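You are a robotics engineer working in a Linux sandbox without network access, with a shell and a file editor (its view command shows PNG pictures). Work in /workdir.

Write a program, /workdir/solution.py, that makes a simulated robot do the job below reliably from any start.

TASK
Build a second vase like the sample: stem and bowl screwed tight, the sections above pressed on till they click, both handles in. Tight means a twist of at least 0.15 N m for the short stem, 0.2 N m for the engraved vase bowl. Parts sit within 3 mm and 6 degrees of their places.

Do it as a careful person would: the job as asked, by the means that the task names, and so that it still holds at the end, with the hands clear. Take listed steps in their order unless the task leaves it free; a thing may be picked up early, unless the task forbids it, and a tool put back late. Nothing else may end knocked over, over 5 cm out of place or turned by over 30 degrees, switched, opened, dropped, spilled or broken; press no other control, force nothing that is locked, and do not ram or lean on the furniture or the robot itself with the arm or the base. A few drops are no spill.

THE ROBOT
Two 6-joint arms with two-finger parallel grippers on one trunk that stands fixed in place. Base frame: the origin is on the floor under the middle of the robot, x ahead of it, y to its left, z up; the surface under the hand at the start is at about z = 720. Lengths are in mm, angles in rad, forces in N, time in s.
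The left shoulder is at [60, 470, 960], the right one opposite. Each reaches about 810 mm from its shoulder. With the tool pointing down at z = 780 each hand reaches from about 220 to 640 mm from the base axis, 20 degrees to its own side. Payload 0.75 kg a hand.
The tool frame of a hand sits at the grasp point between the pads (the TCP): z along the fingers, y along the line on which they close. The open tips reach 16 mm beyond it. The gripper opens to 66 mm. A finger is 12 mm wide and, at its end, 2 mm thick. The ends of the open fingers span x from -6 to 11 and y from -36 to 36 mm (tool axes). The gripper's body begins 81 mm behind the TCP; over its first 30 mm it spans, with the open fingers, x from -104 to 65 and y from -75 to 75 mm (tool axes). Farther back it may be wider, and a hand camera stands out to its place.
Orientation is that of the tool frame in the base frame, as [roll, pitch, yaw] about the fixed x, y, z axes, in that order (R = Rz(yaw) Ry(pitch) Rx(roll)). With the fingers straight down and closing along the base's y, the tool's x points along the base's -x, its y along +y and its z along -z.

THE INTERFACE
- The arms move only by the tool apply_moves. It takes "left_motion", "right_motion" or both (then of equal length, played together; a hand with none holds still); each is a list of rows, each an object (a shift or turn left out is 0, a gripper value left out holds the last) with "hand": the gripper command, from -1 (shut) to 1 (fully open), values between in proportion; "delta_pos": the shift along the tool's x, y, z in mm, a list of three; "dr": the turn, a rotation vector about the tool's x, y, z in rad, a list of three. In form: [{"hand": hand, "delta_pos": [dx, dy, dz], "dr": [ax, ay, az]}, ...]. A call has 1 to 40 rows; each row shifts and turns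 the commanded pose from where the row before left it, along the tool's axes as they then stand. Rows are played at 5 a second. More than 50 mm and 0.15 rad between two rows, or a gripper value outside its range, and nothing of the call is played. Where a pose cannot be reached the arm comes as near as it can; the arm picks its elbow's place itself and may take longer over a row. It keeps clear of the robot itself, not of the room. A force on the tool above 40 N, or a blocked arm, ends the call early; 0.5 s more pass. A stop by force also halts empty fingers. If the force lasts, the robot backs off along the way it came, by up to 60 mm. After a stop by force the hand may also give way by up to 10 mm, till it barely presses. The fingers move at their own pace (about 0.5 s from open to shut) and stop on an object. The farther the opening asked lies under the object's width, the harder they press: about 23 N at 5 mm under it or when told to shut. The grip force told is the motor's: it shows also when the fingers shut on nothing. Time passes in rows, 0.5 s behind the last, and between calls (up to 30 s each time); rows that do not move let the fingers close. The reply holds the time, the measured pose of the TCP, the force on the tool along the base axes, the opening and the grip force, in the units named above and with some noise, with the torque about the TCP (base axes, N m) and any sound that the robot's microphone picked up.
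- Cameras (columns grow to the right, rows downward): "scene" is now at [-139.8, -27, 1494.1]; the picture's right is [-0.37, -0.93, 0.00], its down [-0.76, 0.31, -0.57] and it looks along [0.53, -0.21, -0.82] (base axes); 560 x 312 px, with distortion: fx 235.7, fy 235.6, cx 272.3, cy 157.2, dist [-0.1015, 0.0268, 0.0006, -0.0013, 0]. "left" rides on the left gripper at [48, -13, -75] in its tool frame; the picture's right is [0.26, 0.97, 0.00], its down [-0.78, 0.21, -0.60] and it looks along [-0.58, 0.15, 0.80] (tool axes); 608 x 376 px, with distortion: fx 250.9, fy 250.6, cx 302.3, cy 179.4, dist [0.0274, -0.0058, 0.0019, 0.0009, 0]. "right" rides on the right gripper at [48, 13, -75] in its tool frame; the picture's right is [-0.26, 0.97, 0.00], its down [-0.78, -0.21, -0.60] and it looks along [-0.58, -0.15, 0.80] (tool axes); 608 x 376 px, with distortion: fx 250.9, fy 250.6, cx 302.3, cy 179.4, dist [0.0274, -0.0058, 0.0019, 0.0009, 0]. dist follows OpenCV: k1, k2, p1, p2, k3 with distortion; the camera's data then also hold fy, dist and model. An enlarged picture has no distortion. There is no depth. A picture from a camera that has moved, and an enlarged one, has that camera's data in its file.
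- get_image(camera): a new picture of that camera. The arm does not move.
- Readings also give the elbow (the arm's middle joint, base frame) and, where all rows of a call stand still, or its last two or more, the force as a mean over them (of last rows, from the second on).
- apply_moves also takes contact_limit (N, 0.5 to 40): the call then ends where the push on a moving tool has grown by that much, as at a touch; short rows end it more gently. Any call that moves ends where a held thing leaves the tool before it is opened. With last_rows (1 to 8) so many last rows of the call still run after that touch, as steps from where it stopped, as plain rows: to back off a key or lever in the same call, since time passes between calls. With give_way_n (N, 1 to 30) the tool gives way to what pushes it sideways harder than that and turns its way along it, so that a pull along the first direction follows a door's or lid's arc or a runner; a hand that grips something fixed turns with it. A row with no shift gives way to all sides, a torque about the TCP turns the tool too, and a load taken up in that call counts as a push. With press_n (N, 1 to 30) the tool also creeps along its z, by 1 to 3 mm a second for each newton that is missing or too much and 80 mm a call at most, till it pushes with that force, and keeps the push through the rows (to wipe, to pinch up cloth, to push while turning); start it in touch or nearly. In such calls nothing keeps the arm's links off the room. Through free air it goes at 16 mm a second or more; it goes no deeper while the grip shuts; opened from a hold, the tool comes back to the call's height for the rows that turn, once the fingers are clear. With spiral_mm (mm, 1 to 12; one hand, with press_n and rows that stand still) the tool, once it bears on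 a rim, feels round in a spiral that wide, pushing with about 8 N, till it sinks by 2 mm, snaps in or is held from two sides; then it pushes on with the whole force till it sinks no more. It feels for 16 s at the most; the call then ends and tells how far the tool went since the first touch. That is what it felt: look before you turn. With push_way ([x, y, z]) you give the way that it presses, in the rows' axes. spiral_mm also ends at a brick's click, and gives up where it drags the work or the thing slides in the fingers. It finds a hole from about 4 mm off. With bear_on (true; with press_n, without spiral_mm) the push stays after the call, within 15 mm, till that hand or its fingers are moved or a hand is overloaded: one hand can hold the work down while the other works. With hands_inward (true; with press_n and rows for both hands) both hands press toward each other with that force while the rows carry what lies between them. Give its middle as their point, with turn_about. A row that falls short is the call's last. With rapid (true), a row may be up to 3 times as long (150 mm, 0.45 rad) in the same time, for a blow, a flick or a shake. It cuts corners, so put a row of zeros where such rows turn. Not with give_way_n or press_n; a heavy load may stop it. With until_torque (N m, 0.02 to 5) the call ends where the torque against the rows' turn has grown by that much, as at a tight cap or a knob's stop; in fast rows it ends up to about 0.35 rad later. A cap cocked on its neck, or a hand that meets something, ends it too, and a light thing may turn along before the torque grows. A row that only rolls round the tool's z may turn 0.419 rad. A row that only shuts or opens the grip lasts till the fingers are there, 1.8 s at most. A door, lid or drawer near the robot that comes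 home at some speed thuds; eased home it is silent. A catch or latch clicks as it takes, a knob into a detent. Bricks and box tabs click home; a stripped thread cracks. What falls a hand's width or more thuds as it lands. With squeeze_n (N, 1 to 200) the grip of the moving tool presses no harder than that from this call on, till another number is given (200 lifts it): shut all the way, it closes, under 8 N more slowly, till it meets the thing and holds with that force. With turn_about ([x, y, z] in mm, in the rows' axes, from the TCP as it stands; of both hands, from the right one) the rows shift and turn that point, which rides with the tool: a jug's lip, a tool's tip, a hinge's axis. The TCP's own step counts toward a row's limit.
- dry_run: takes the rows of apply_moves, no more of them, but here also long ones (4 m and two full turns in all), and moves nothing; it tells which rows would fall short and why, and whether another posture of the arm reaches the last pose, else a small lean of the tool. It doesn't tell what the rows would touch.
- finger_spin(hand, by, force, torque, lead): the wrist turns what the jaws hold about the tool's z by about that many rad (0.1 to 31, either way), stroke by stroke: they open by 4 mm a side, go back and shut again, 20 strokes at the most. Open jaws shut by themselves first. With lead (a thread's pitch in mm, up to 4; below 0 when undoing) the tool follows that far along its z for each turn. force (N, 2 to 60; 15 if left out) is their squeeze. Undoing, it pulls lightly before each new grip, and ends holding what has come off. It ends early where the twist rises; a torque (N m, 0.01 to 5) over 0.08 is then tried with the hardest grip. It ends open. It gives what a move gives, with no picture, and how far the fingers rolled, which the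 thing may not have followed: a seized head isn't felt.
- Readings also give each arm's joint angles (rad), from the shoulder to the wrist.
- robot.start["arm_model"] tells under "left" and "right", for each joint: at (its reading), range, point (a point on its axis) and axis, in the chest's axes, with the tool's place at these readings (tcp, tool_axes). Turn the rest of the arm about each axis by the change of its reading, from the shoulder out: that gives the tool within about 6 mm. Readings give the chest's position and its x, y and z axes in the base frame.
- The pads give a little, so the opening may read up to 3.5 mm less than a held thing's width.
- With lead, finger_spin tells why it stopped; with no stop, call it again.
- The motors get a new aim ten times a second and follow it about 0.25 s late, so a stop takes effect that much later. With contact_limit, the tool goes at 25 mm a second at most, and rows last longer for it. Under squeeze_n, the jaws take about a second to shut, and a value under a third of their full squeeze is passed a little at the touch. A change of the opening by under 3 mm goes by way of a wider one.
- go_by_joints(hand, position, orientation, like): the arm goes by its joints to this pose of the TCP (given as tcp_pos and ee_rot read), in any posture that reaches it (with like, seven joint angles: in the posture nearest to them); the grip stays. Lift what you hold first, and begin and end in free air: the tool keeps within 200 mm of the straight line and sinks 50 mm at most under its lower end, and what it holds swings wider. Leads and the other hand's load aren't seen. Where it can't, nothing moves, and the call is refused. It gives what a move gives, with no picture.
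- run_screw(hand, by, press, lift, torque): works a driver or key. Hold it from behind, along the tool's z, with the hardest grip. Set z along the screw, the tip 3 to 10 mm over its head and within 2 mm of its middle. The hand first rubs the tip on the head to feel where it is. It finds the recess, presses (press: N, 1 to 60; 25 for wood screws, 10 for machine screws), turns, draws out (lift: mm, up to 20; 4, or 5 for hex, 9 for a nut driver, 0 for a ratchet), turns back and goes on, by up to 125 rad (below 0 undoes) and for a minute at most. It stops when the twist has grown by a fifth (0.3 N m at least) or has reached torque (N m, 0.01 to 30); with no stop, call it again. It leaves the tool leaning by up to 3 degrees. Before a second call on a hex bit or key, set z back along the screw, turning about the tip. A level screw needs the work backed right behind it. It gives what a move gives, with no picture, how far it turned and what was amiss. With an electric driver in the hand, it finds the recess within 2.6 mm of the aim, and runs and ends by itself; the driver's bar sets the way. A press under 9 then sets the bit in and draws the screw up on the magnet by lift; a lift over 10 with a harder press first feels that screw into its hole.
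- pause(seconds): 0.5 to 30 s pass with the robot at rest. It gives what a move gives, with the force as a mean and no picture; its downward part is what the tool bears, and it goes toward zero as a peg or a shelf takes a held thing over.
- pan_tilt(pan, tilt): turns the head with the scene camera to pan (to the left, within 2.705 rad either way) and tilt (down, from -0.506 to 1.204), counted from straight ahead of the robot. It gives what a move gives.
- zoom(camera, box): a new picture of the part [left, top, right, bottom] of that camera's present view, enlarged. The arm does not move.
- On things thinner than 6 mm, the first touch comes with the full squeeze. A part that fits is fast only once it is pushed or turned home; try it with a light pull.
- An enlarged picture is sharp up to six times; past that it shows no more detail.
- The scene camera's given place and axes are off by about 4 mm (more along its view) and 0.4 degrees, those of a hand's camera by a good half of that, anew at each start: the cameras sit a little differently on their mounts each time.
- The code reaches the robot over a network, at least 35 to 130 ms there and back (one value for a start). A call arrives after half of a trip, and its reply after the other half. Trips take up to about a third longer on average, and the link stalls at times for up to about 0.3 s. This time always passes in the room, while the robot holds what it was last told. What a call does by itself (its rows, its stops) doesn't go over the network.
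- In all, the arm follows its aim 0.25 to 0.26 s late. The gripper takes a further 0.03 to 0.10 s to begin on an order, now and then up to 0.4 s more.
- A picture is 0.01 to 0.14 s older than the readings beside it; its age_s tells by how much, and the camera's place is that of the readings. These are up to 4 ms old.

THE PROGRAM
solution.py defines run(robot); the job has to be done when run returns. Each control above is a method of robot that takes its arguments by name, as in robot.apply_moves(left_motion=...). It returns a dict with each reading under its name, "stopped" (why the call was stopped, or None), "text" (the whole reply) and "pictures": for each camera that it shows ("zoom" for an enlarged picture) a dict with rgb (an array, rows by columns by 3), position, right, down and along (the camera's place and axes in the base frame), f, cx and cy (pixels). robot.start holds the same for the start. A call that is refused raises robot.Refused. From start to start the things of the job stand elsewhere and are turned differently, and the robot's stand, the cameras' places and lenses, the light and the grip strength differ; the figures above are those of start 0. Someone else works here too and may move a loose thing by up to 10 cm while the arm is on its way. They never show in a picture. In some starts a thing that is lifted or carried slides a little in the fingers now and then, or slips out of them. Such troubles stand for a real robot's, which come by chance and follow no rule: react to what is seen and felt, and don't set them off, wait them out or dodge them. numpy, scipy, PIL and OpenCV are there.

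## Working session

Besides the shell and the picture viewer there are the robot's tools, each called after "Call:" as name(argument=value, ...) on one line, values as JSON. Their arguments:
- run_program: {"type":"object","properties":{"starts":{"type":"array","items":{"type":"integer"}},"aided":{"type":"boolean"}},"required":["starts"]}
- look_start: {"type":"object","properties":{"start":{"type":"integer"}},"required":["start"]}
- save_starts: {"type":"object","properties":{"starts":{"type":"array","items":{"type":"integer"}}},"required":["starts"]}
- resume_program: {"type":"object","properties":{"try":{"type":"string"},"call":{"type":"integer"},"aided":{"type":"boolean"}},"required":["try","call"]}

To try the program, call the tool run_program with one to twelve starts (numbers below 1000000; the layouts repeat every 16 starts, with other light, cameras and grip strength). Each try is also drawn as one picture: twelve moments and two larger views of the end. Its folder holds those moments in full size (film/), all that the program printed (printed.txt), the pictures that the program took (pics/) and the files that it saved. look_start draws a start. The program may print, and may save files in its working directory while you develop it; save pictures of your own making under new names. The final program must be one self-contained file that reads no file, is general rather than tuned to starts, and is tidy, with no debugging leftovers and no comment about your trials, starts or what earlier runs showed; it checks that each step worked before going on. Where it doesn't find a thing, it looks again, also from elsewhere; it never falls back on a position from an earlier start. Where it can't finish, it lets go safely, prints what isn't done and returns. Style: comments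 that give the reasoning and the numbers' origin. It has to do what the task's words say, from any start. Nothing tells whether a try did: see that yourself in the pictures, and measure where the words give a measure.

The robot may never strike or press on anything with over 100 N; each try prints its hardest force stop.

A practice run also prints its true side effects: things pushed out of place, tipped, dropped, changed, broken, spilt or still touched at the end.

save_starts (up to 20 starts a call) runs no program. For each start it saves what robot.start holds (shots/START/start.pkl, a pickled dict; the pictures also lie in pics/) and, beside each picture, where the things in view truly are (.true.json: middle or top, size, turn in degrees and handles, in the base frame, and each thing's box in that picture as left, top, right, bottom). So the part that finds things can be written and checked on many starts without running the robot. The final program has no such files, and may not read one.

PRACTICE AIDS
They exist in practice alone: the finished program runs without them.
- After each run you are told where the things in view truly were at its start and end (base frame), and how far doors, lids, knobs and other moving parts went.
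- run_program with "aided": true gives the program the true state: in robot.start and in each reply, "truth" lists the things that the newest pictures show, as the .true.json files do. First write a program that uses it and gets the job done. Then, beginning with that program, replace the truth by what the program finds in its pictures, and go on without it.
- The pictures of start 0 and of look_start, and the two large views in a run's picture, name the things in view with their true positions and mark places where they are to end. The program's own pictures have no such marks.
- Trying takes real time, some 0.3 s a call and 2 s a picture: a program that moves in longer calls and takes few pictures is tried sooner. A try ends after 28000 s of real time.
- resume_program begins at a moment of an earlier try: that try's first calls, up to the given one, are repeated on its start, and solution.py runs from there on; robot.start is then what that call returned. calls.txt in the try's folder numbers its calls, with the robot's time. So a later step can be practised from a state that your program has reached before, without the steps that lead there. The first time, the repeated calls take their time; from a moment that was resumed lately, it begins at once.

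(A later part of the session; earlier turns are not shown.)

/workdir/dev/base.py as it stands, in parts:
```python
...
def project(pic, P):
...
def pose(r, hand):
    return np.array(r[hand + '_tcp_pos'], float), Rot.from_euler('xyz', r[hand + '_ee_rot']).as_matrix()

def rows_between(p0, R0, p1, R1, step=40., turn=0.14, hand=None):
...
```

```bash
cd /workdir; ls -R runs/003_start0; cut -c1-900 runs/003_start0/printed.txt | head -90; cat runs/003_start0/calls.txt
```

```text
runs/003_start0:
calls.txt
film
film.png
pics
printed.txt
solution.py

runs/003_start0/film:
00_0s.png
01_0s.png
02_0s.png
03_0s.png
04_0s.png
05_6s.png
06_6s.png
07_6s.png
08_6s.png
09_6s.png
10_7s.png
11_7s.png

runs/003_start0/pics:
000_left.json
000_left.png
000_right.json
000_right.png
000_scene.json
000_scene.png
001_scene.json
001_scene.png
006_scene.json
006_scene.png
007_zoom.json
007_zoom.png
008_zoom.json
008_zoom.png
009_zoom.json
009_zoom.png
010_zoom.json
010_zoom.png
011_zoom.json
011_zoom.png
012_zoom.json
012_zoom.png
013_zoom.json
013_zoom.png
014_zoom.json
014_zoom.png
015_zoom.json
015_zoom.png
016_zoom.json
016_zoom.png
017_zoom.json
017_zoom.png
018_zoom.json
018_zoom.png
019_zoom.json
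019_zoom.png
020_zoom.json
020_zoom.png
dict_keys(['stopped', 'text', 'time_s', 'left_tcp_pos', 'left_ee_rot', 'left_wrist_force', 'left_ft_torque', 'left_finger_gap', 'left_grasp_force', 'left_joint angles', 'left_elbow', 'right_tcp_pos', 'right_ee_rot', 'right_wrist_force', 'right_ft_torque', 'right_finger_gap', 'right_grasp_force', 'right_joint angles', 'right_elbow', 'chest position', 'chest axes', 'head pan, tilt', 'truth', 'pictures', 'arm_model'])
[{'name': 'vase foot', 'centre': [467.0, -12.0, 741.0], 'size': [66.0, 66.0, 43.0], 'yaw': -84.0, 'tilt': 0, 'foot_top_z': [720.0, 763.0]}, {'name': 'black foot bead', 'centre': [481.0, 95.0, 725.0], 'size': [37.0, 37.0, 10.0], 'yaw': 109.0, 'tilt': 0, 'foot_top_z': [720.0, 730.0]}, {'name': 'scroll handle', 'centre': [519.0, -257.0, 773.0], 'size': [36.0, 10.0, 82.0], 'yaw': -98.0, 'tilt': 1, 'foot_top_z': [732.0, 814.0]}, {'name': 'scroll handle', 'centre': [464.0, -249.0, 773.0], 'size': [36.0, 10.0, 82.0], 'yaw': -98.0, 'tilt': 1, 'foot_top_z': [732.0, 814.0]}, {'name': 'short stem', 'centre': [477.0, -99.0, 740.0], 'size': [28.0, 28.0, 40.0], 'yaw': 179.0, 'tilt': 0, 'foot_top_z': [720.0, 760.0]}, {'name': 'engraved vase bowl', 'centre': [626.0, -154.0, 748.0], 'size': [58.0, 58.0, 56.0], 'yaw': -176.0, 'tilt': 0, 'foot_top_z': [720.0, 776.0]}, {'name': 'copper band', 'centre': [375
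taken
dict_keys(['stopped', 'text', 'taken', 'truth', 'pictures'])
time_s: 2.4
left_tcp_pos: [301.4, 479.3, 1077.8]
left_ee_rot: [3.14, -0.016, 3.14]
left_wrist_force: [2.9, 0.3, 0.3]
left_ft_torque: [-0.03, -0.02, 0.04]
left_finger_gap: 66.0
left_grasp_force: 0.0
left_joint angles: [-0.037, -0.377, 0.0, 1.892, -0.002, 1.642, -0.04]
left_elbow: [4.8, 467.9, 1260.7]
right_tcp_pos: [330.2, -123.7, 1027.2]
right_ee_rot: [-3.128, -0.012, -3.136]
right_wrist_force: [0.6, 1.3, 1.1]
right_ft_torque: [0.01, 0.05, 0.02]
right_finger_gap: 66.1
right_grasp_force: 0.0
right_joint angles: [0.908, 0.291, 0.0, 1.292, 0.002, 1.58, 0.902]
right_elbow: [148.2, -357.8, 1231.4]
left joints allow a turn about the tool's z of: [2.967, -2.967]
chest position: [0.1, -0.1, 960.0]
chest axes: [[1.0, 0.0, 0.0], [0.0, 1.0, 0.0], [0.0, 0.0, 1.0]]
head pan, tilt: [-0.382, 0.967] []
time_s: 5.0
left_tcp_pos: [301.0, 479.4, 1077.5]
left_ee_rot: [3.14, -0.016, 3.138]
left_wrist_force: [1.9, -0.1, 1.3]
left_ft_torque: [0.01, -0.03, 0.05]
left_finger_gap: 66.0
left_grasp_force: 0.2
left_joint angles: [-0.037, -0.377, 0.0, 1.894, -0.002, 1.642, -0.042]
left_elbow: [4.8, 467.9, 1260.7]
right_tcp_pos: [301.8, -478.6, 1077.8]
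right_ee_rot: [3.141, -0.014, -3.14]
right_wrist_force: [2.9, -0.2, 0.9]
right_ft_torque: [-0.03, 0.02, -0.08]
right_finger_gap: 66.1
right_grasp_force: 0.0
right_joint angles: [-0.035, -0.377, 0.0, 1.892, 0.0, 1.641, -0.038]
right_elbow: [5.0, -467.7, 1259.8]
right joints allow a turn about the tool's z of: [2.967, -2.967]
chest position: [0.1, -0.1, 960.0]
chest axes: [[1.0, 0.0, 0.0], [0.0, 1.0, 0.0], [0.0, 0.0, 1.0]]
head pan, tilt: [-0.382, 0.967] []
time_s: 6.2
left_tcp_pos: [300.9, 479.5, 1077.4]
left_ee_rot: [-3.141, -0.017, 3.136]
left_wrist_force: [2.2, -0.4, 0.4]
left_ft_torque: [0.01, -0.01, 0.03]
left_finger_gap: 66.0
left_grasp_force: 0.0
left_joint angles: [-0.038, -0.377, 0.0, 1.894, 0.0, 1.642, -0.044]
left_elbow: [4.8, 467.9, 1260.7]
right_tcp_pos: [301.6, -478.8, 1077.7]
right_ee_rot: [3.141, -0.014, -3.138]
right_wrist_force: [1.1, 0.2, 1.1]
right_ft_torque: [-0.02, -0.08, -0.03]
right_finger_gap: 66.1
right_grasp_force: 0.1
right_joint angles: [-0.037, -0.377, 0.0, 1.892, 0.0, 1.641, -0.04]
right_elbow: [5.0, -467.7, 1259.8]
chest position: [0.1, -0.1, 960.0]
chest axes: [[1.0, 0.0, 0.0], [0.0, 1.0, 0.0], [0.0, 0.0, 1.0]]
head pan, tilt: [-0.052, 0.85] []
vase foot 5.96 times; it has an f, cx and cy of its own {'position': array([-128.1,   -4.2, 1503. ]), 'right': array([-0.0523, -0.9986,  0.    ]), 'down': array([-0.7503,  0.0393, -0.6599]), 'along': array([ 0.659 , -0.0345, -0.7514]), 'f': 1405.4, 'cx': 317.6, 'cy': 79.0, 'age_s': 0.028, 'rgb': (312, 560, 3)}
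black foot bead 5.95 times; it has an f, cx and cy of its own {'position': array([-128.1,   -4.2, 1503. ]), 'right': array([-0.0522, -0.9986,  0.    ]), 'down': array([-0.7503,  0.0393, -0.6599]), 'along': array([ 0.659 , -0.0345, -0.7514]), 'f': 1402.9, 'cx': 473.7, 'cy': 72.9, 'age_s': 0.022, 'rgb': (312, 560, 3)}
scroll handle 5.91 times; it has an f, cx and cy of its own {'position': array([-128.1,   -4.2, 1503. ]), 'right': array([-0.0522, -0.9986,  0.    ]), 'down': array([-0.7503,  0.0393, -0.6599]), 'along': array([ 0.659 , -0.0345, -0.7514]), 'f': 1393.2, 'cx': -29.2, 'cy': 181.3, 'age_s': 0.029, 'rgb': (312, 560, 3)}
scroll handle 5.91 times; it has an f, cx and cy of its own {'position': array([-128.1,   -4.2, 1503. ]), 'right': array([-0.0522, -0.9986,  0.    ]), 'down': array([-0.7503,  0.0393, -0.6599]), 'along': array([ 0.659 , -0.0345, -0.7514]), 'f': 1393.2, 'cx': -35.2, 'cy': 115.2, 'age_s': 0.045, 'rgb': (312, 560, 3)}
short stem 5.96 times; it has an f, cx and cy of its own {'position': array([-128.1,   -4.2, 1503. ]), 'right': array([-0.0522, -0.9986,  0.    ]), 'down': array([-0.7503,  0.0392, -0.6599]), 'along': array([ 0.659 , -0.0345, -0.7514]), 'f': 1405.4, 'cx': 191.7, 'cy': 91.1, 'age_s': 0.029, 'rgb': (312, 560, 3)}
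engraved vase bowl 5.94 times; it has an f, cx and cy of its own {'position': array([-128.1,   -4.2, 1503. ]), 'right': array([-0.0522, -0.9986,  0.    ]), 'down': array([-0.7503,  0.0392, -0.6599]), 'along': array([ 0.659 , -0.0345, -0.7514]), 'f': 1400.5, 'cx': 137.6, 'cy': 252.9, 'age_s': 0.022, 'rgb': (312, 560, 3)}
copper band 5.93 times; it has an f, cx and cy of its own {'position': array([-128.1,   -4.2, 1503. ]), 'right': array([-0.0522, -0.9986,  0.    ]), 'down': array([-0.7503,  0.0392, -0.6599]), 'along': array([ 0.659 , -0.0345, -0.7514]), 'f': 1398.0, 'cx': 371.5, 'cy': -46.2, 'age_s': 0.016, 'rgb': (312, 560, 3)}
lugged shoulder 5.96 times; it has an f, cx and cy of its own {'position': array([-128.1,   -4.2, 1503. ]), 'right': array([-0.0522, -0.9986,  0.    ]), 'down': array([-0.7503,  0.0392, -0.6599]), 'along': array([ 0.659 , -0.0345, -0.7514]), 'f': 1405.4, 'cx': 455.8, 'cy': 181.2, 'age_s': 0.022, 'rgb': (312, 560, 3)}
copper collar 5.97 times; it has an f, cx and cy of its own {'position': array([-128.1,   -4.2, 1503. ]), 'right': array([-0.0522, -0.9986,  0.    ]), 'down': array([-0.7503,  0.0392, -0.6599]), 'along': array([ 0.659 , -0.0345, -0.7514]), 'f': 1407.9, 'cx': 347.8, 'cy': 150.9, 'age_s': 0.039, 'rgb': (312, 560, 3)}
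black neck 5.90 times; it has an f, cx and cy of its own {'position': array([-128.1,   -4.2, 1503. ]), 'right': array([-0.0522, -0.9986,  0.    ]), 'down': array([-0.7503,  0.0392, -0.6599]), 'along': array([ 0.659 , -0.0345, -0.7514]), 'f': 1390.8, 'cx': 657.7, 'cy': 103.1, 'age_s': 0.023, 'rgb': (312, 560, 3)}
round knop 5.93 times; it has an f, cx and cy of its own {'position': array([-128.1,   -4.2, 1503. ]), 'right': array([-0.0522, -0.9986,  0.    ]), 'down': array([-0.7503,  0.0392, -0.6599]), 'along': array([ 0.659 , -0.0345, -0.7514]), 'f': 1398.0, 'cx': 102.0, 'cy': 7.0, 'age_s': 0.016, 'rgb': (312, 560, 3)}
fluted mouth 5.93 times; it has an f, cx and cy of its own {'position': array([-128.1,   -4.2, 1503. ]), 'right': array([-0.0522, -0.9986,  0.    ]), 'down': array([-0.7503,  0.0392, -0.6599]), 'along': array([ 0.659 , -0.0345, -0.7514]), 'f': 1398.0, 'cx': 568.9, 'cy': 156.9, 'age_s': 0.033, 'rgb': (312, 560, 3)}
sample vase 3.78 times; it has an f, cx and cy of its own {'position': array([-128.1,   -4.2, 1503. ]), 'right': array([-0.0522, -0.9986,  0.    ]), 'down': array([-0.7503,  0.0392, -0.6599]), 'along': array([ 0.659 , -0.0345, -0.7514]), 'f': 890.7, 'cx': 28.9, 'cy': 289.6, 'age_s': 0.04, 'rgb': (312, 560, 3)}
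sample sign 5.88 times; it has an f, cx and cy of its own {'position': array([-128.1,   -4.2, 1503. ]), 'right': array([-0.0522, -0.9986,  0.    ]), 'down': array([-0.7503,  0.0392, -0.6599]), 'along': array([ 0.659 , -0.0345, -0.7514]), 'f': 1385.9, 'cx': -124.0, 'cy': 151.2, 'age_s': 0.023, 'rgb': (312, 560, 3)}
1 0.1 s get_image
2 2.4 s apply_moves
3 5.0 s apply_moves
4 6.2 s pan_tilt
5 6.3 s get_image
6 6.4 s zoom
7 6.4 s zoom
8 6.5 s zoom
9 6.5 s zoom
10 6.6 s zoom
11 6.6 s zoom
12 6.7 s zoom
13 6.7 s zoom
14 6.8 s zoom
15 6.8 s zoom
16 6.9 s zoom
17 6.9 s zoom
18 7.0 s zoom
19 7.0 s zoom
```

View /workdir/runs/003_start0/film.png

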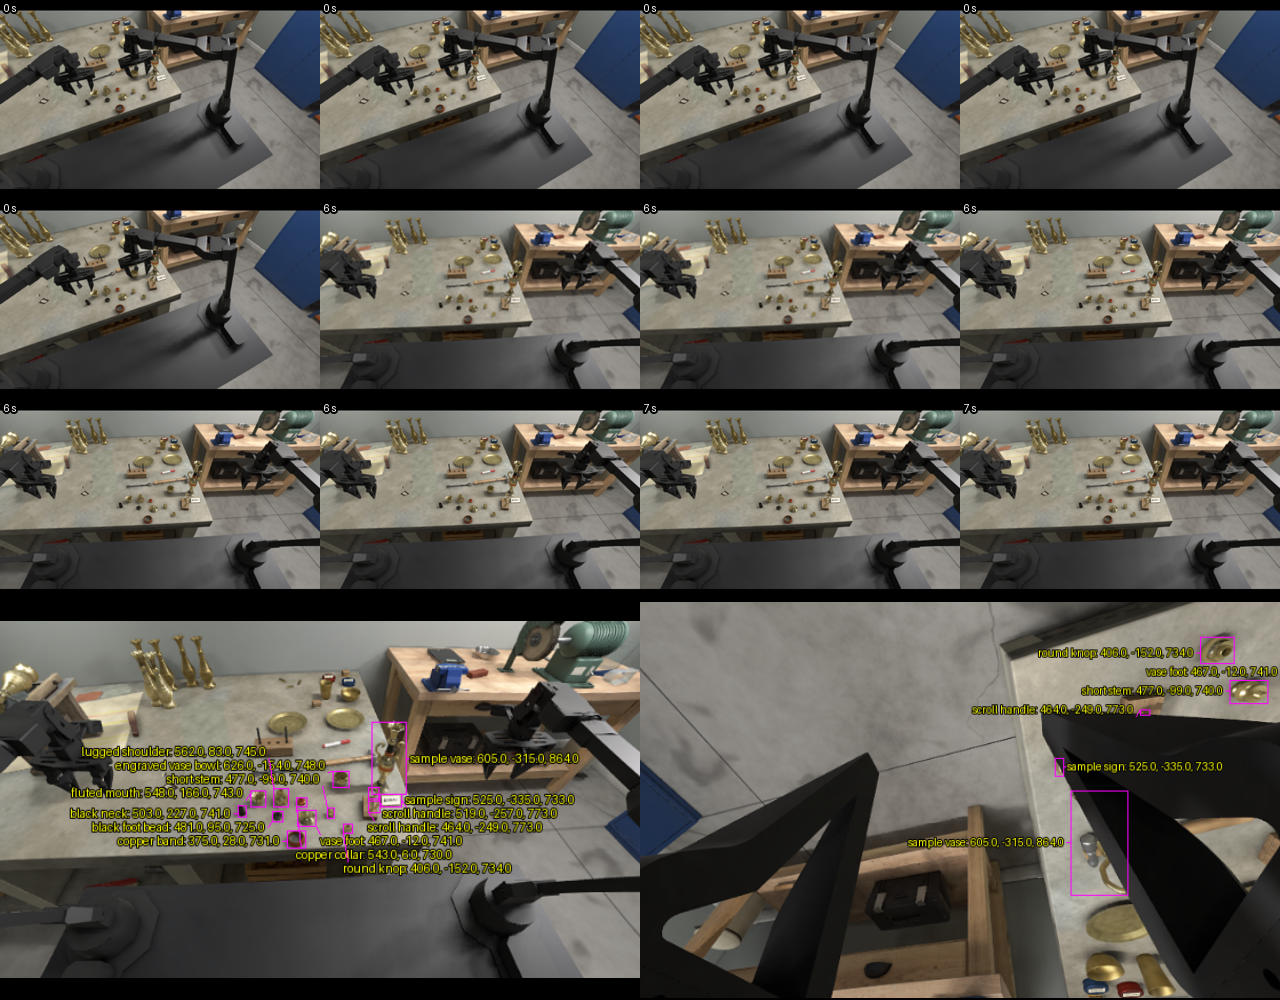

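```bash
cd /workdir; cat > dev/mont.py <<'EOF'
import sys, cv2, numpy as np, os
def mont(files, out, cols=4, crop=None, scale=1.0, label=True):
    ims=[]
    for f in files:
        im=cv2.imread(f) if isinstance(f,str) else f
        if crop: im=im[crop[1]:crop[3],crop[0]:crop[2]]
        if scale!=1: im=cv2.resize(im,None,fx=scale,fy=scale,interpolation=cv2.INTER_AREA if scale<1 else cv2.INTER_CUBIC)
        im=im.copy()
        if label and isinstance(f,str): cv2.putText(im,os.path.basename(f)[:-4],(3,12),cv2.FONT_HERSHEY_SIMPLEX,0.4,(0,255,255),1)
        ims.append(im)
    h=max(i.shape[0] for i in ims); w=max(i.shape[1] for i in ims)
    rows=(len(ims)+cols-1)//cols
    M=np.zeros((rows*h,cols*w,3),np.uint8)
    for k,i in enumerate(ims): M[k//cols*h:k//cols*h+i.shape[0],k%cols*w:k%cols*w+i.shape[1]]=i
    cv2.imwrite(out,M)
if __name__=='__main__':
    import argparse
    a=argparse.ArgumentParser(); a.add_argument('files',nargs='+'); a.add_argument('-o',default='/workdir/pics/m.png'); a.add_argument('-c',type=int,default=4); a.add_argument('--crop',type=int,nargs=4); a.add_argument('-s',type=float,default=1)
    a=a.parse_args(); mont(a.files,a.o,a.c,a.crop,a.s)
EOF
python3 dev/mont.py runs/003_start0/pics/*zoom.png -c 5 --crop 124 0 436 312
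```

```text
(no output)
```

View /workdir/pics/m.png

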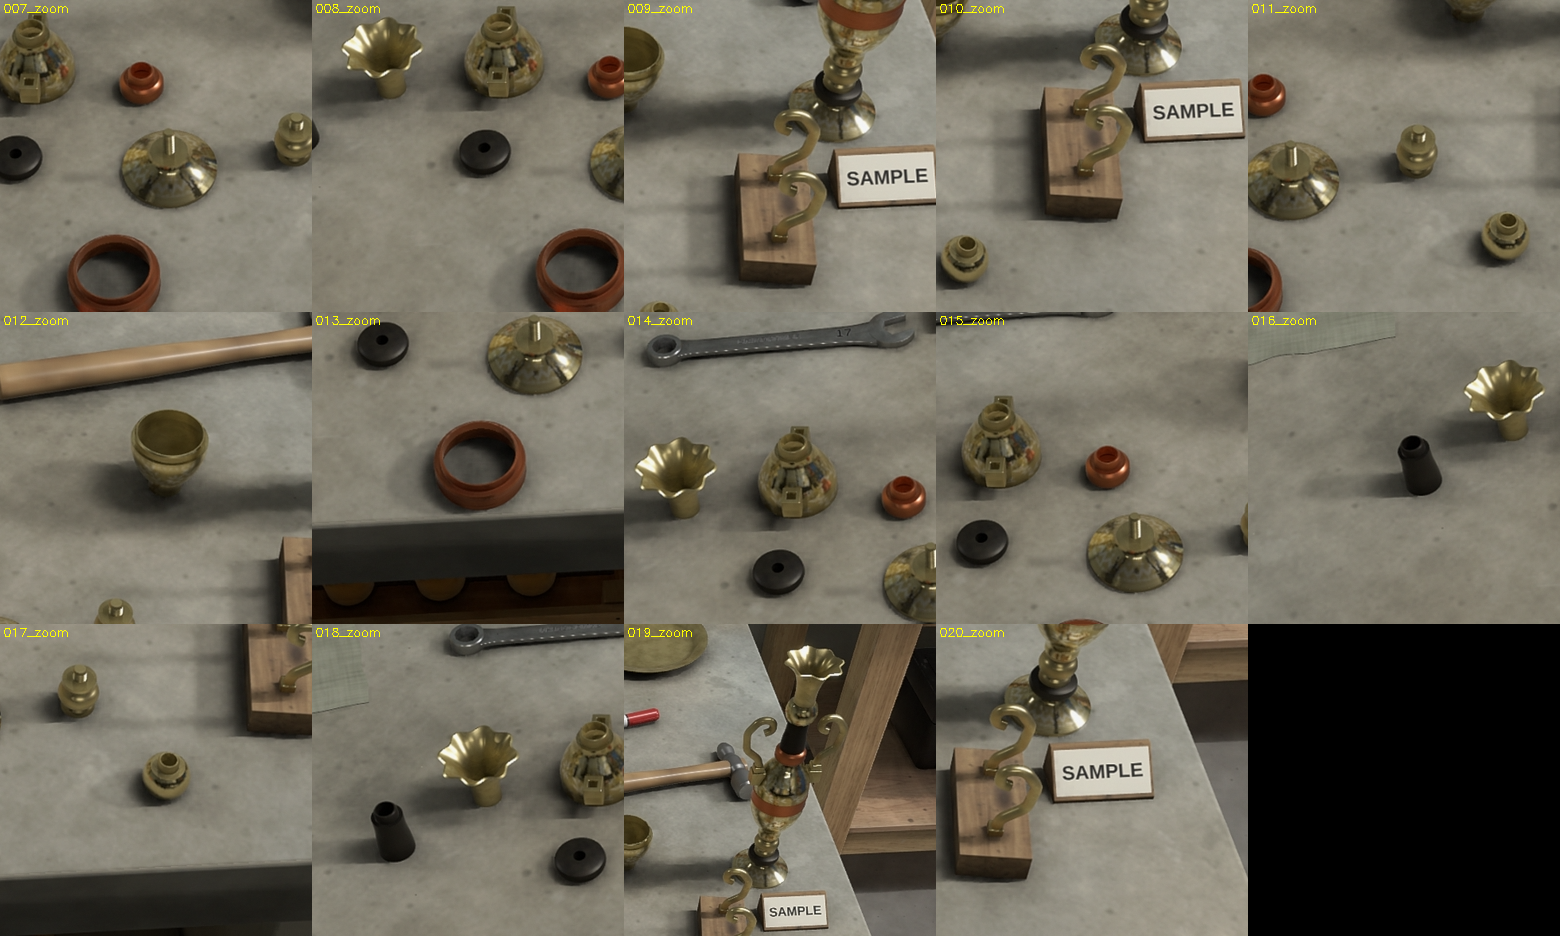

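```bash
cd /workdir; cat >> dev/base.py <<'EOF'

DOWN = np.diag([-1., 1., -1.])
def Rz(a): return Rot.from_euler('z', a).as_matrix()
def Ry(a): return Rot.from_euler('y', a).as_matrix()
def Rx(a): return Rot.from_euler('x', a).as_matrix()

def brief(r, hand):
    return 't=%.1f p=%s rot=%s F=%s T=%s gap=%.1f g=%.1f %s' % (r['time_s'], r[hand+'_tcp_pos'], r[hand+'_ee_rot'], r[hand+'_wrist_force'], r[hand+'_ft_torque'], r[hand+'_finger_gap'], r[hand+'_grasp_force'], r['stopped'] or '')

STD = ('time_s', 'left_', 'right_', 'chest', 'head pan')
def extra(r):
    return ' | '.join(l for l in r['text'].split('\n') if not l.startswith(STD) and 'joints allow' not in l)

class Dev:
    def __init__(s, robot):
        s.robot = robot; s.r = robot.start
    def do(s, hand, rows, show=True, **kw):
        for i in range(0, len(rows), 40):
            s.r = s.robot.apply_moves(**{hand + '_motion': rows[i:i + 40]}, **kw)
        if show: print(hand, brief(s.r, hand), extra(s.r))
        return s.r
    def goto(s, hand, p, R=None, step=40., grip=None, show=True, **kw):
        p0, R0 = pose(s.r, hand)
        return s.do(hand, rows_between(p0, R0, np.array(p, float), R0 if R is None else R, step, hand=grip), show, **kw)
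    def joints(s, hand, p, R):
        s.r = s.robot.go_by_joints(hand=hand, position=list(map(float, p)), orientation=list(map(float, Rot.from_matrix(R).as_euler('xyz'))))
        print(hand, brief(s.r, hand), extra(s.r))
    def image(s, cam):
        r = s.robot.get_image(camera=cam); s.truth = r.get('truth'); return r['pictures'][cam]
    def zoom_at(s, cam, pic, P, half):
        c = project(pic, P)[0]
        H, W = pic['rgb'].shape[:2]
        hw = half * W / H
        x = min(max(c[0], hw), W - hw); y = min(max(c[1], half), H - half)
        r = s.robot.zoom(camera=cam, box=[int(x - hw), int(y - half), int(x + hw), int(y + half)])
        s.truth = r.get('truth')
        return r['pictures']['zoom']
    def thing(s, name):
        return [t for t in s.truth if t['name'] == name]
EOF
cat dev/base.py > solution.py; cat >> solution.py <<'EOF'

def run(robot):
    d = Dev(robot)
    T = {t['name']: np.array(t['centre']) for t in robot.start['truth']}
    d.goto('left', [300, 400, 1080])
    R = Ry(-0.94) @ DOWN
    for z in (1000, 940, 880):
        d.goto('right', [450, -325, z], R)
        pic = d.image('right')
        for dz in (-60, 0) if z > 900 else (-150, -100, -50):
            d.zoom_at('right', pic, [605, -315, z + dz + 20], 55)
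    d.goto('right', [350, -325, 1050], DOWN)
EOF
```

```text
(no output)
```

Call:
run_program(starts=[0], aided=true)

```text
start 0: the program ran to its end; ended at 9 s after 15 calls; force stops 0; side effects: none; picture: runs/004_start0/film.png
truly, at the start (base frame, mm): vase foot middle [467.0, -12.0, 741.0], turned -84.0 degrees; black foot bead middle [481.0, 95.0, 725.0], turned 109.0 degrees; scroll handle middle [519.0, -257.0, 773.0], turned -98.0 degrees; scroll handle middle [464.0, -249.0, 773.0], turned -98.0 degrees; short stem middle [477.0, -99.0, 740.0], turned 179.0 degrees; engraved vase bowl middle [626.0, -154.0, 748.0], turned -176.0 degrees; copper band middle [375.0, 28.0, 731.0], turned 85.0 degrees; lugged shoulder middle [562.0, 83.0, 745.0], turned 176.0 degrees; copper collar middle [543.0, 6.0, 730.0], turned 76.0 degrees; black neck middle [503.0, 227.0, 741.0], turned 90.0 degrees; round knop middle [406.0, -152.0, 734.0], turned 1.0 degrees; fluted mouth middle [548.0, 166.0, 743.0], turned -94.0 degrees; handle block middle [493.0, -246.0, 732.0], turned -8.0 degrees; sample vase middle [605.0, -315.0, 864.0], turned -90.0 degrees; sample sign middle [525.0, -335.0, 733.0], turned -90.0 degrees
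truly, at the end (base frame, mm): vase foot middle [467.0, -12.0, 741.0], turned -84.0 degrees; black foot bead middle [481.0, 95.0, 725.0], turned 109.0 degrees; scroll handle middle [519.0, -257.0, 773.0], turned -98.0 degrees; scroll handle middle [464.0, -249.0, 773.0], turned -98.0 degrees; short stem middle [477.0, -99.0, 740.0], turned 179.0 degrees; engraved vase bowl middle [626.0, -154.0, 748.0], turned -176.0 degrees; copper band middle [375.0, 28.0, 731.0], turned 85.0 degrees; lugged shoulder middle [562.0, 83.0, 745.0], turned 176.0 degrees; copper collar middle [543.0, 6.0, 730.0], turned 76.0 degrees; black neck middle [503.0, 227.0, 741.0], turned 90.0 degrees; round knop middle [406.0, -152.0, 734.0], turned 1.0 degrees; fluted mouth middle [548.0, 166.0, 743.0], turned -94.0 degrees; sample vase middle [605.0, -315.0, 864.0], turned -90.0 degrees; handle block middle [493.0, -246.0, 732.0], turned -8.0 degrees; sample sign middle [525.0, -335.0, 733.0], turned -90.0 degrees
left t=2.0 p=[301.5, 398.5, 1079.6] rot=[3.136, -0.014, 3.14] F=[2.7, -0.5, 0.3] T=[-0.02, -0.02, 0.04] gap=66.0 g=0.0  
right t=4.0 p=[449.2, -323.5, 997.6] rot=[3.133, 0.929, 3.131] F=[2.0, 1.2, 0.1] T=[-0.03, 0.02, -0.01] gap=66.1 g=0.1  
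right t=5.1 p=[450.0, -324.3, 947.4] rot=[3.123, 0.953, 3.124] F=[-0.1, 0.9, 1.1] T=[0.0, -0.02, 0.01] gap=66.1 g=0.1  
right t=6.2 p=[450.3, -323.2, 881.4] rot=[3.137, 0.941, -3.142] F=[-0.2, -0.7, 1.2] T=[0.0, 0.02, -0.01] gap=66.1 g=0.1  
right t=8.6 p=[349.0, -328.9, 1043.6] rot=[-3.126, -0.005, -3.135] F=[-2.2, -0.4, -1.1] T=[0.0, -0.03, -0.06] gap=66.1 g=0.1
```

```bash
cd /workdir; ls runs/004_start0/pics/*.png | tr '\n' ' '; python3 dev/mont.py runs/004_start0/pics/0{04,05,07,08,10,11,12}_zoom.png runs/004_start0/pics/00[369]_right.png -c 3
```

```text
runs/004_start0/pics/000_left.png runs/004_start0/pics/000_right.png runs/004_start0/pics/000_scene.png runs/004_start0/pics/003_right.png runs/004_start0/pics/004_zoom.png runs/004_start0/pics/005_zoom.png runs/004_start0/pics/008_right.png runs/004_start0/pics/009_zoom.png runs/004_start0/pics/010_zoom.png runs/004_start0/pics/012_right.png runs/004_start0/pics/013_zoom.png runs/004_start0/pics/014_zoom.png runs/004_start0/pics/015_zoom.png [ WARN:0@0.041] global loadsave.cpp:275 findDecoder imread_('runs/004_start0/pics/007_zoom.png'): can't open/read file: check file path/integrity
Traceback (most recent call last):
  File "/workdir/dev/mont.py", line 19, in <module>
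    a=a.parse_args(); mont(a.files,a.o,a.c,a.crop,a.s)
                      ~~~~^^^^^^^^^^^^^^^^^^^^^^^^^^^^
  File "/workdir/dev/mont.py", line 8, in mont
    im=im.copy()
       ^^^^^^^
AttributeError: 'NoneType' object has no attribute 'copy'
```

```bash
cd /workdir; python3 dev/mont.py runs/004_start0/pics/*_zoom.png runs/004_start0/pics/0{08,12}_right.png -c 3
```

```text
(no output)
```

View /workdir/pics/m.png

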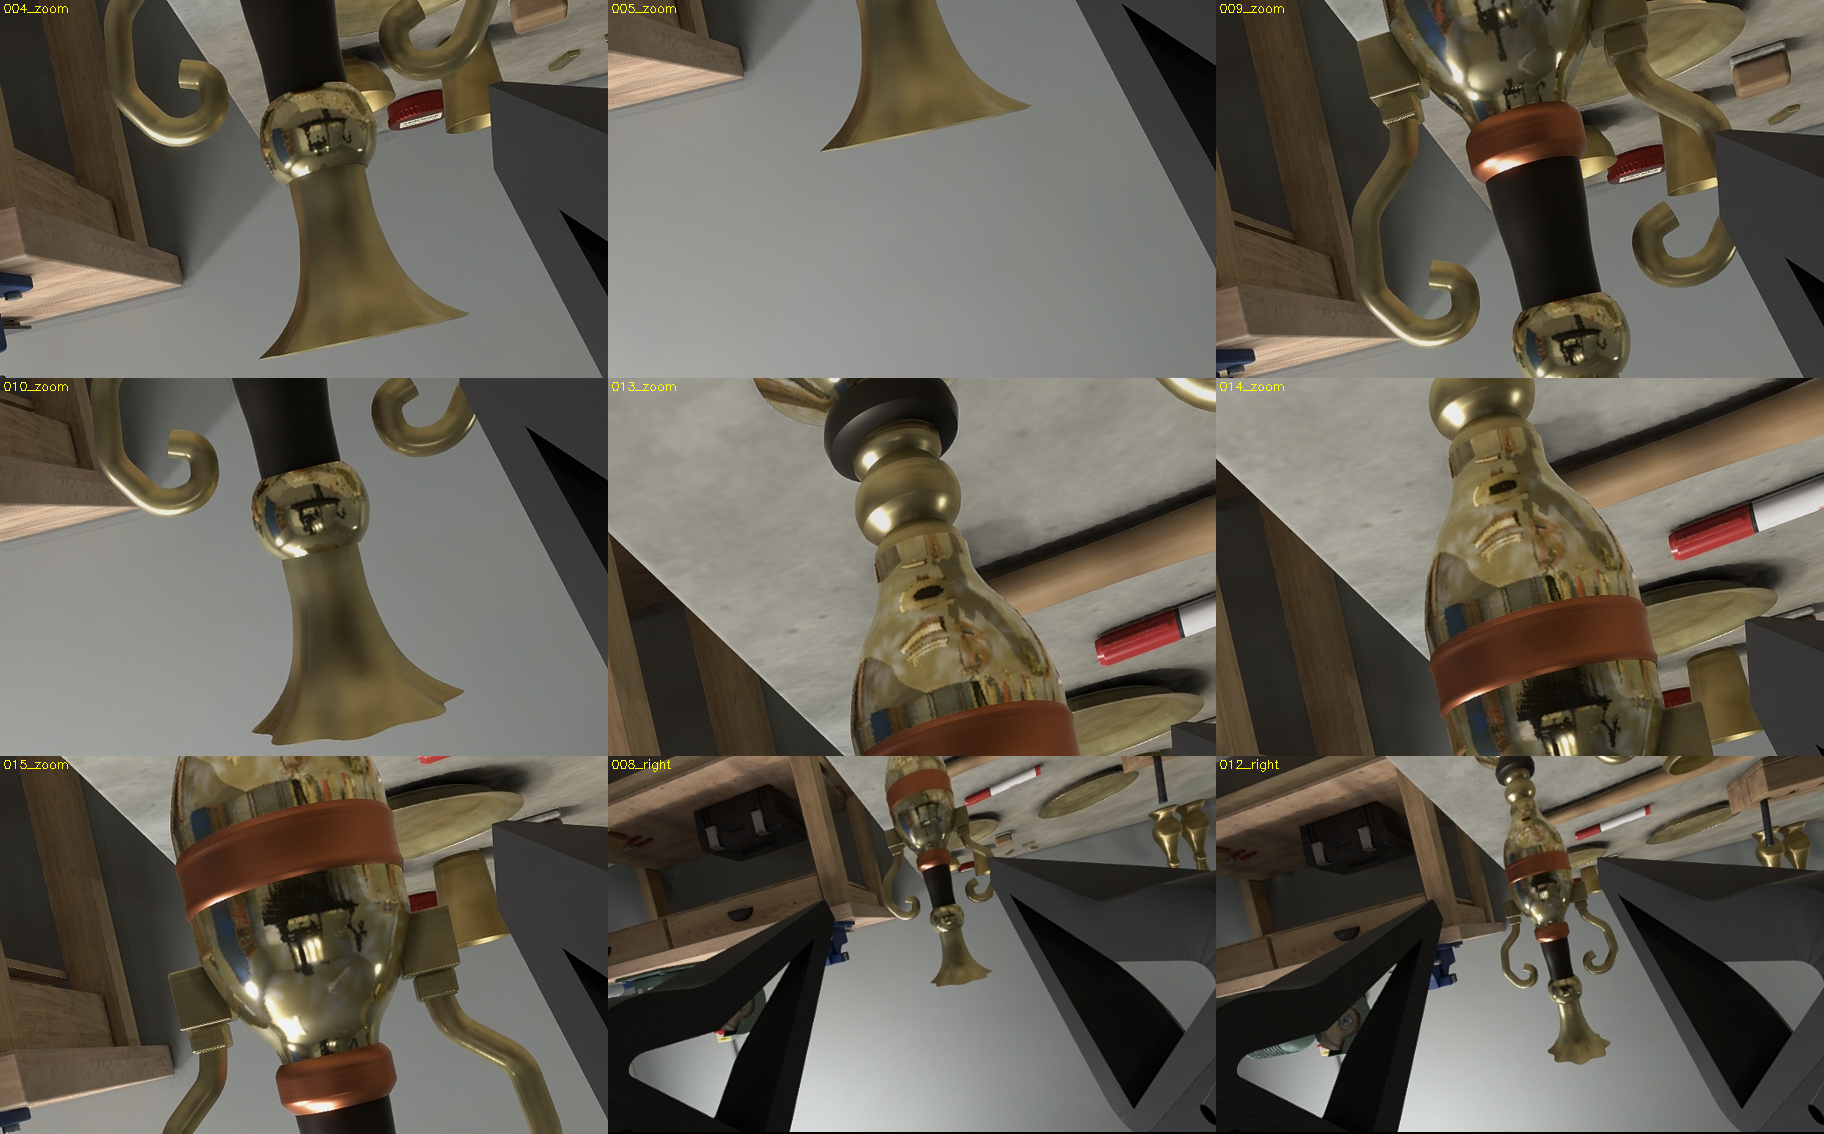

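```bash
cd /workdir; cat dev/base.py > solution.py; cat >> solution.py <<'EOF'
import pickle
def run(robot):
    d = Dev(robot)
    log = []
    def step(v, n=1, dr=(0,0,0), **kw):
        v = np.array(v, float)
        r = d.do('right', [{'delta_pos': list(DOWN.T @ v / n), 'dr': list(DOWN.T @ np.array(dr, float) / n)}] * n, show=False, **kw)
        log.append((list(v), list(dr), r['time_s'], r['right_tcp_pos'], r['right_ee_rot'], r['right_wrist_force'], r['right_ft_torque'], r['right_joint angles']))
    d.goto('left', [300, 400, 1080], show=False)
    d.goto('right', [420, -50, 900], DOWN)
    for i in range(4): step([0, 0, 0])
    for ax in range(3):
        for sg in (1, -1):
            for i in range(8):
                v = np.zeros(3); v[ax] = sg * 1.0
                step(v)
    for i in range(8): step([0, 0, -5])
    for i in range(3): step([0, 0, 0], 5)
    step([0, 0, 40], 4)
    for i in range(3): step([0, 0, 0], 5)
    for ax in range(3):
        for sg in (1, -1):
            for i in range(4):
                v = np.zeros(3); v[ax] = sg * 0.01
                step([0, 0, 0], 1, v)
    pickle.dump(log, open('log.pkl', 'wb'))
EOF
cat > dev/showlog.py <<'EOF'
import pickle,sys,numpy as np
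from scipy.spatial.transform import Rotation as Rot
DOWN=np.diag([-1.,1,-1])
for v,dr,t,p,e,F,T,q in pickle.load(open(sys.argv[1],'rb')):
    rv=np.degrees(Rot.from_matrix(Rot.from_euler('xyz',e).as_matrix()@DOWN.T).as_rotvec())
    print(' '.join('%g'%x for x in v),'|',' '.join('%g'%x for x in dr),'| %.1f %.1f %.1f |'%tuple(p),'%.1f %.1f %.1f |'%tuple(rv),'%.0f %.0f %.0f'%tuple(F))
EOF
```

```text
(no output)
```

Call:
run_program(starts=[0])

```text
start 0: the program ran to its end; ended at 78 s after 93 calls; force stops 0; side effects: none; picture: runs/005_start0/film.png
truly, at the start (base frame, mm): vase foot middle [467.0, -12.0, 741.0], turned -84.0 degrees; black foot bead middle [481.0, 95.0, 725.0], turned 109.0 degrees; scroll handle middle [519.0, -257.0, 773.0], turned -98.0 degrees; scroll handle middle [464.0, -249.0, 773.0], turned -98.0 degrees; short stem middle [477.0, -99.0, 740.0], turned 179.0 degrees; engraved vase bowl middle [626.0, -154.0, 748.0], turned -176.0 degrees; copper band middle [375.0, 28.0, 731.0], turned 85.0 degrees; lugged shoulder middle [562.0, 83.0, 745.0], turned 176.0 degrees; copper collar middle [543.0, 6.0, 730.0], turned 76.0 degrees; black neck middle [503.0, 227.0, 741.0], turned 90.0 degrees; round knop middle [406.0, -152.0, 734.0], turned 1.0 degrees; fluted mouth middle [548.0, 166.0, 743.0], turned -94.0 degrees; handle block middle [493.0, -246.0, 732.0], turned -8.0 degrees; sample vase middle [605.0, -315.0, 864.0], turned -90.0 degrees; sample sign middle [525.0, -335.0, 733.0], turned -90.0 degrees
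truly, at the end (base frame, mm): vase foot middle [467.0, -12.0, 741.0], turned -84.0 degrees; black foot bead middle [481.0, 95.0, 725.0], turned 109.0 degrees; scroll handle middle [519.0, -257.0, 773.0], turned -98.0 degrees; scroll handle middle [464.0, -249.0, 773.0], turned -98.0 degrees; short stem middle [477.0, -99.0, 740.0], turned 179.0 degrees; engraved vase bowl middle [626.0, -154.0, 748.0], turned -176.0 degrees; copper band middle [375.0, 28.0, 731.0], turned 85.0 degrees; lugged shoulder middle [562.0, 83.0, 745.0], turned 176.0 degrees; copper collar middle [543.0, 6.0, 730.0], turned 76.0 degrees; black neck middle [503.0, 227.0, 741.0], turned 90.0 degrees; round knop middle [406.0, -152.0, 734.0], turned 1.0 degrees; fluted mouth middle [548.0, 166.0, 743.0], turned -94.0 degrees; handle block middle [493.0, -246.0, 732.0], turned -8.0 degrees; sample vase middle [605.0, -315.0, 864.0], turned -90.0 degrees; sample sign middle [525.0, -335.0, 733.0], turned -90.0 degrees; spanner middle [720.0, 100.0, 725.0], turned -85.0 degrees
right t=3.5 p=[416.9, -51.2, 900.8] rot=[-3.136, -0.008, 3.139] F=[-3.6, -4.2, -0.6] T=[-0.02, -0.04, -0.03] gap=66.1 g=0.0
```

```bash
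cd /workdir; python3 dev/showlog.py runs/005_start0/log.pkl
```

```text
0 0 0 | 0 0 0 | 417.7 -50.4 900.7 | -0.2 0.5 -0.1 | -4 -4 -0
0 0 0 | 0 0 0 | 417.8 -50.4 900.8 | -0.2 0.5 -0.1 | -4 -4 -1
0 0 0 | 0 0 0 | 417.9 -50.4 900.8 | -0.2 0.3 -0.1 | -4 -5 -1
0 0 0 | 0 0 0 | 418.0 -50.3 900.9 | -0.2 0.3 -0.1 | -3 -4 -0
1 0 0 | 0 0 0 | 418.2 -50.2 901.1 | -0.2 0.4 0.0 | -4 -4 -0
1 0 0 | 0 0 0 | 419.3 -50.3 900.8 | -0.2 0.4 -0.1 | -4 -4 -2
1 0 0 | 0 0 0 | 419.7 -50.1 900.6 | -0.2 0.4 0.0 | -4 -4 -1
1 0 0 | 0 0 0 | 421.0 -50.5 900.9 | -0.2 0.4 -0.1 | -4 -5 -0
1 0 0 | 0 0 0 | 421.5 -49.9 900.6 | -0.2 0.4 -0.1 | -5 -4 -1
1 0 0 | 0 0 0 | 423.1 -49.9 900.9 | -0.2 0.4 -0.1 | -5 -4 -0
1 0 0 | 0 0 0 | 423.9 -49.8 900.9 | -0.2 0.4 -0.1 | -4 -6 -1
1 0 0 | 0 0 0 | 425.4 -49.8 901.3 | -0.2 0.4 -0.1 | -4 -5 -1
-1 0 0 | 0 0 0 | 425.5 -49.8 901.3 | -0.2 0.4 -0.1 | -1 -2 1
-1 0 0 | 0 0 0 | 425.7 -49.6 901.3 | -0.2 0.3 -0.1 | -0 -0 1
-1 0 0 | 0 0 0 | 425.7 -49.3 899.5 | -0.1 0.3 -0.1 | 3 3 2
-1 0 0 | 0 0 0 | 425.4 -50.2 897.7 | -0.2 0.4 -0.1 | 3 3 1
-1 0 0 | 0 0 0 | 424.3 -51.3 893.4 | -0.6 0.7 -0.1 | 4 3 -1
-1 0 0 | 0 0 0 | 423.6 -51.6 892.2 | -0.7 0.8 -0.1 | 4 4 -0
-1 0 0 | 0 0 0 | 422.6 -52.8 889.0 | -0.9 1.0 -0.1 | 4 5 -0
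-1 0 0 | 0 0 0 | 421.6 -53.1 890.0 | -0.9 1.0 0.0 | 5 5 -1
0 1 0 | 0 0 0 | 421.2 -52.7 890.1 | -0.9 1.0 0.0 | 4 4 0
0 1 0 | 0 0 0 | 420.0 -51.9 890.9 | -0.9 1.0 0.0 | -1 -2 -1
0 1 0 | 0 0 0 | 420.1 -51.2 892.7 | -0.9 1.0 0.0 | -1 -2 -1
0 1 0 | 0 0 0 | 420.6 -50.1 894.8 | -0.5 0.8 -0.0 | -3 -3 -1
0 1 0 | 0 0 0 | 420.8 -48.4 898.6 | -0.4 0.6 -0.0 | -4 -5 -2
0 1 0 | 0 0 0 | 420.8 -47.6 899.7 | -0.3 0.5 0.0 | -3 -4 -1
0 1 0 | 0 0 0 | 421.3 -47.0 901.0 | -0.2 0.4 0.0 | -3 -5 -1
0 1 0 | 0 0 0 | 421.1 -45.4 901.1 | -0.2 0.4 0.0 | -4 -5 -1
0 -1 0 | 0 0 0 | 421.8 -44.9 901.1 | -0.1 0.3 -0.0 | 2 1 2
0 -1 0 | 0 0 0 | 422.0 -44.6 901.0 | -0.0 0.3 -0.0 | 2 2 1
0 -1 0 | 0 0 0 | 421.7 -44.7 900.1 | -0.1 0.3 -0.0 | 2 3 1
0 -1 0 | 0 0 0 | 420.7 -46.0 896.8 | -0.3 0.5 0.0 | 3 3 -0
0 -1 0 | 0 0 0 | 420.3 -46.3 894.7 | -0.5 0.6 -0.0 | 2 5 1
0 -1 0 | 0 0 0 | 419.3 -47.2 892.1 | -0.7 0.8 -0.0 | 4 4 -0
0 -1 0 | 0 0 0 | 418.6 -48.6 889.8 | -0.9 1.0 -0.0 | 5 5 0
0 -1 0 | 0 0 0 | 417.9 -49.4 889.8 | -0.9 1.0 -0.0 | 5 6 -1
0 0 1 | 0 0 0 | 417.9 -49.5 889.8 | -0.9 1.0 -0.0 | 4 4 -0
0 0 1 | 0 0 0 | 417.6 -49.9 890.1 | -1.0 1.1 -0.0 | 2 4 -1
0 0 1 | 0 0 0 | 417.7 -49.9 890.3 | -1.0 1.1 -0.0 | 3 3 -1
0 0 1 | 0 0 0 | 417.4 -49.9 892.1 | -0.9 1.0 -0.0 | 3 3 -0
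0 0 1 | 0 0 0 | 416.7 -51.2 892.3 | -1.3 1.3 0.0 | 0 -0 -2
0 0 1 | 0 0 0 | 416.8 -51.2 892.6 | -1.2 1.3 -0.0 | 1 0 -2
0 0 1 | 0 0 0 | 416.5 -51.4 893.2 | -1.3 1.4 -0.0 | -0 0 -3
0 0 1 | 0 0 0 | 417.0 -51.2 895.2 | -1.2 1.3 -0.0 | 2 1 -1
0 0 -1 | 0 0 0 | 417.1 -51.2 895.4 | -1.2 1.3 -0.1 | -1 0 -1
0 0 -1 | 0 0 0 | 417.5 -50.7 895.5 | -1.0 1.1 -0.1 | 2 1 -0
0 0 -1 | 0 0 0 | 418.0 -50.2 895.6 | -0.9 1.0 -0.1 | 2 3 1
0 0 -1 | 0 0 0 | 418.1 -50.1 896.0 | -0.8 1.0 -0.1 | 2 2 -1
0 0 -1 | 0 0 0 | 418.3 -49.3 894.7 | -0.7 0.8 -0.1 | 3 5 0
0 0 -1 | 0 0 0 | 418.3 -49.4 894.6 | -0.7 0.8 -0.1 | 4 3 1
0 0 -1 | 0 0 0 | 418.5 -49.2 894.6 | -0.6 0.8 -0.1 | 3 3 -0
0 0 -1 | 0 0 0 | 418.7 -49.1 894.6 | -0.5 0.7 -0.1 | 2 3 0
0 0 -5 | 0 0 0 | 419.2 -49.1 892.1 | -0.4 0.6 -0.1 | 3 4 0
0 0 -5 | 0 0 0 | 419.3 -48.8 888.0 | -0.2 0.5 -0.1 | 3 3 -0
0 0 -5 | 0 0 0 | 419.2 -49.0 883.9 | -0.2 0.5 -0.1 | 2 3 0
0 0 -5 | 0 0 0 | 418.9 -49.1 879.5 | -0.1 0.4 -0.1 | 1 2 1
0 0 -5 | 0 0 0 | 419.1 -48.9 876.6 | -0.0 0.2 -0.1 | 2 2 1
0 0 -5 | 0 0 0 | 419.5 -48.6 873.8 | 0.2 0.1 -0.1 | 0 2 1
0 0 -5 | 0 0 0 | 419.8 -48.1 871.0 | 0.4 -0.1 -0.1 | 0 0 2
0 0 -5 | 0 0 0 | 420.2 -48.1 866.7 | 0.4 -0.1 -0.1 | -0 0 0
0 0 0 | 0 0 0 | 420.1 -48.3 866.2 | 0.4 -0.1 -0.1 | 0 0 2
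0 0 0 | 0 0 0 | 419.8 -48.7 864.4 | 0.3 -0.0 -0.1 | -1 -2 0
0 0 0 | 0 0 0 | 419.8 -48.8 864.2 | 0.2 0.1 -0.1 | -1 -1 1
0 0 40 | 0 0 0 | 416.7 -52.6 884.4 | -1.4 1.5 -0.1 | -0 0 -2
0 0 0 | 0 0 0 | 416.6 -52.7 885.3 | -1.3 1.4 -0.1 | 1 0 -2
0 0 0 | 0 0 0 | 417.0 -52.6 886.0 | -1.3 1.4 -0.1 | -0 0 -2
0 0 0 | 0 0 0 | 416.8 -52.4 886.6 | -1.3 1.4 -0.1 | -1 0 -2
0 0 0 | 0.01 0 0 | 417.5 -51.7 887.5 | -1.0 1.2 -0.1 | 1 3 -1
0 0 0 | 0.01 0 0 | 418.4 -48.9 889.3 | 0.1 0.9 -0.1 | 4 6 1
0 0 0 | 0.01 0 0 | 418.3 -48.8 889.2 | 0.8 0.8 -0.1 | 5 6 -0
0 0 0 | 0.01 0 0 | 418.1 -49.3 889.4 | 1.1 0.9 -0.1 | 5 5 -0
0 0 0 | -0.01 0 0 | 418.1 -50.3 889.5 | 0.8 0.8 -0.1 | 1 2 -1
0 0 0 | -0.01 0 0 | 418.4 -51.9 894.7 | 0.3 0.8 0.0 | -2 -3 -1
0 0 0 | -0.01 0 0 | 419.5 -52.3 897.8 | 0.1 0.5 -0.0 | -3 -3 -1
0 0 0 | -0.01 0 0 | 421.3 -52.6 900.3 | -0.3 0.3 -0.0 | -1 -3 -0
0 0 0 | 0 0.01 0 | 419.9 -52.6 900.1 | -0.5 0.8 0.0 | -4 -4 -1
0 0 0 | 0 0.01 0 | 418.8 -51.6 901.0 | -0.3 1.1 -0.0 | -5 -5 -1
0 0 0 | 0 0.01 0 | 417.9 -50.9 900.3 | -0.5 1.8 -0.0 | -4 -4 -0
0 0 0 | 0 0.01 0 | 417.0 -50.1 900.7 | -0.3 2.2 -0.0 | -4 -4 -1
0 0 0 | 0 -0.01 0 | 417.2 -49.9 900.8 | -0.3 2.2 -0.0 | -4 -5 -1
0 0 0 | 0 -0.01 0 | 420.2 -49.7 900.2 | -0.2 1.4 -0.0 | 2 2 1
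0 0 0 | 0 -0.01 0 | 421.0 -50.6 895.9 | -0.4 1.1 0.0 | 4 4 1
0 0 0 | 0 -0.01 0 | 421.0 -51.8 891.4 | -0.6 0.9 -0.0 | 3 4 -0
0 0 0 | 0 0 0.01 | 421.1 -51.9 891.5 | -0.8 0.8 0.1 | 4 4 1
0 0 0 | 0 0 0.01 | 420.5 -52.1 891.5 | -0.8 0.9 0.6 | 1 1 -1
0 0 0 | 0 0 0.01 | 420.9 -52.3 891.7 | -0.9 0.8 1.1 | 2 4 -0
0 0 0 | 0 0 0.01 | 420.4 -52.5 892.1 | -1.0 1.0 1.7 | 3 3 1
0 0 0 | 0 0 -0.01 | 420.5 -53.4 890.7 | -1.2 0.9 1.7 | -0 -1 -1
0 0 0 | 0 0 -0.01 | 419.7 -52.7 890.9 | -1.0 1.1 1.5 | -0 -0 -1
0 0 0 | 0 0 -0.01 | 420.1 -52.2 891.1 | -0.9 0.9 0.5 | 2 2 -0
0 0 0 | 0 0 -0.01 | 420.2 -52.8 891.2 | -1.1 0.9 0.0 | 0 -0 -1
```

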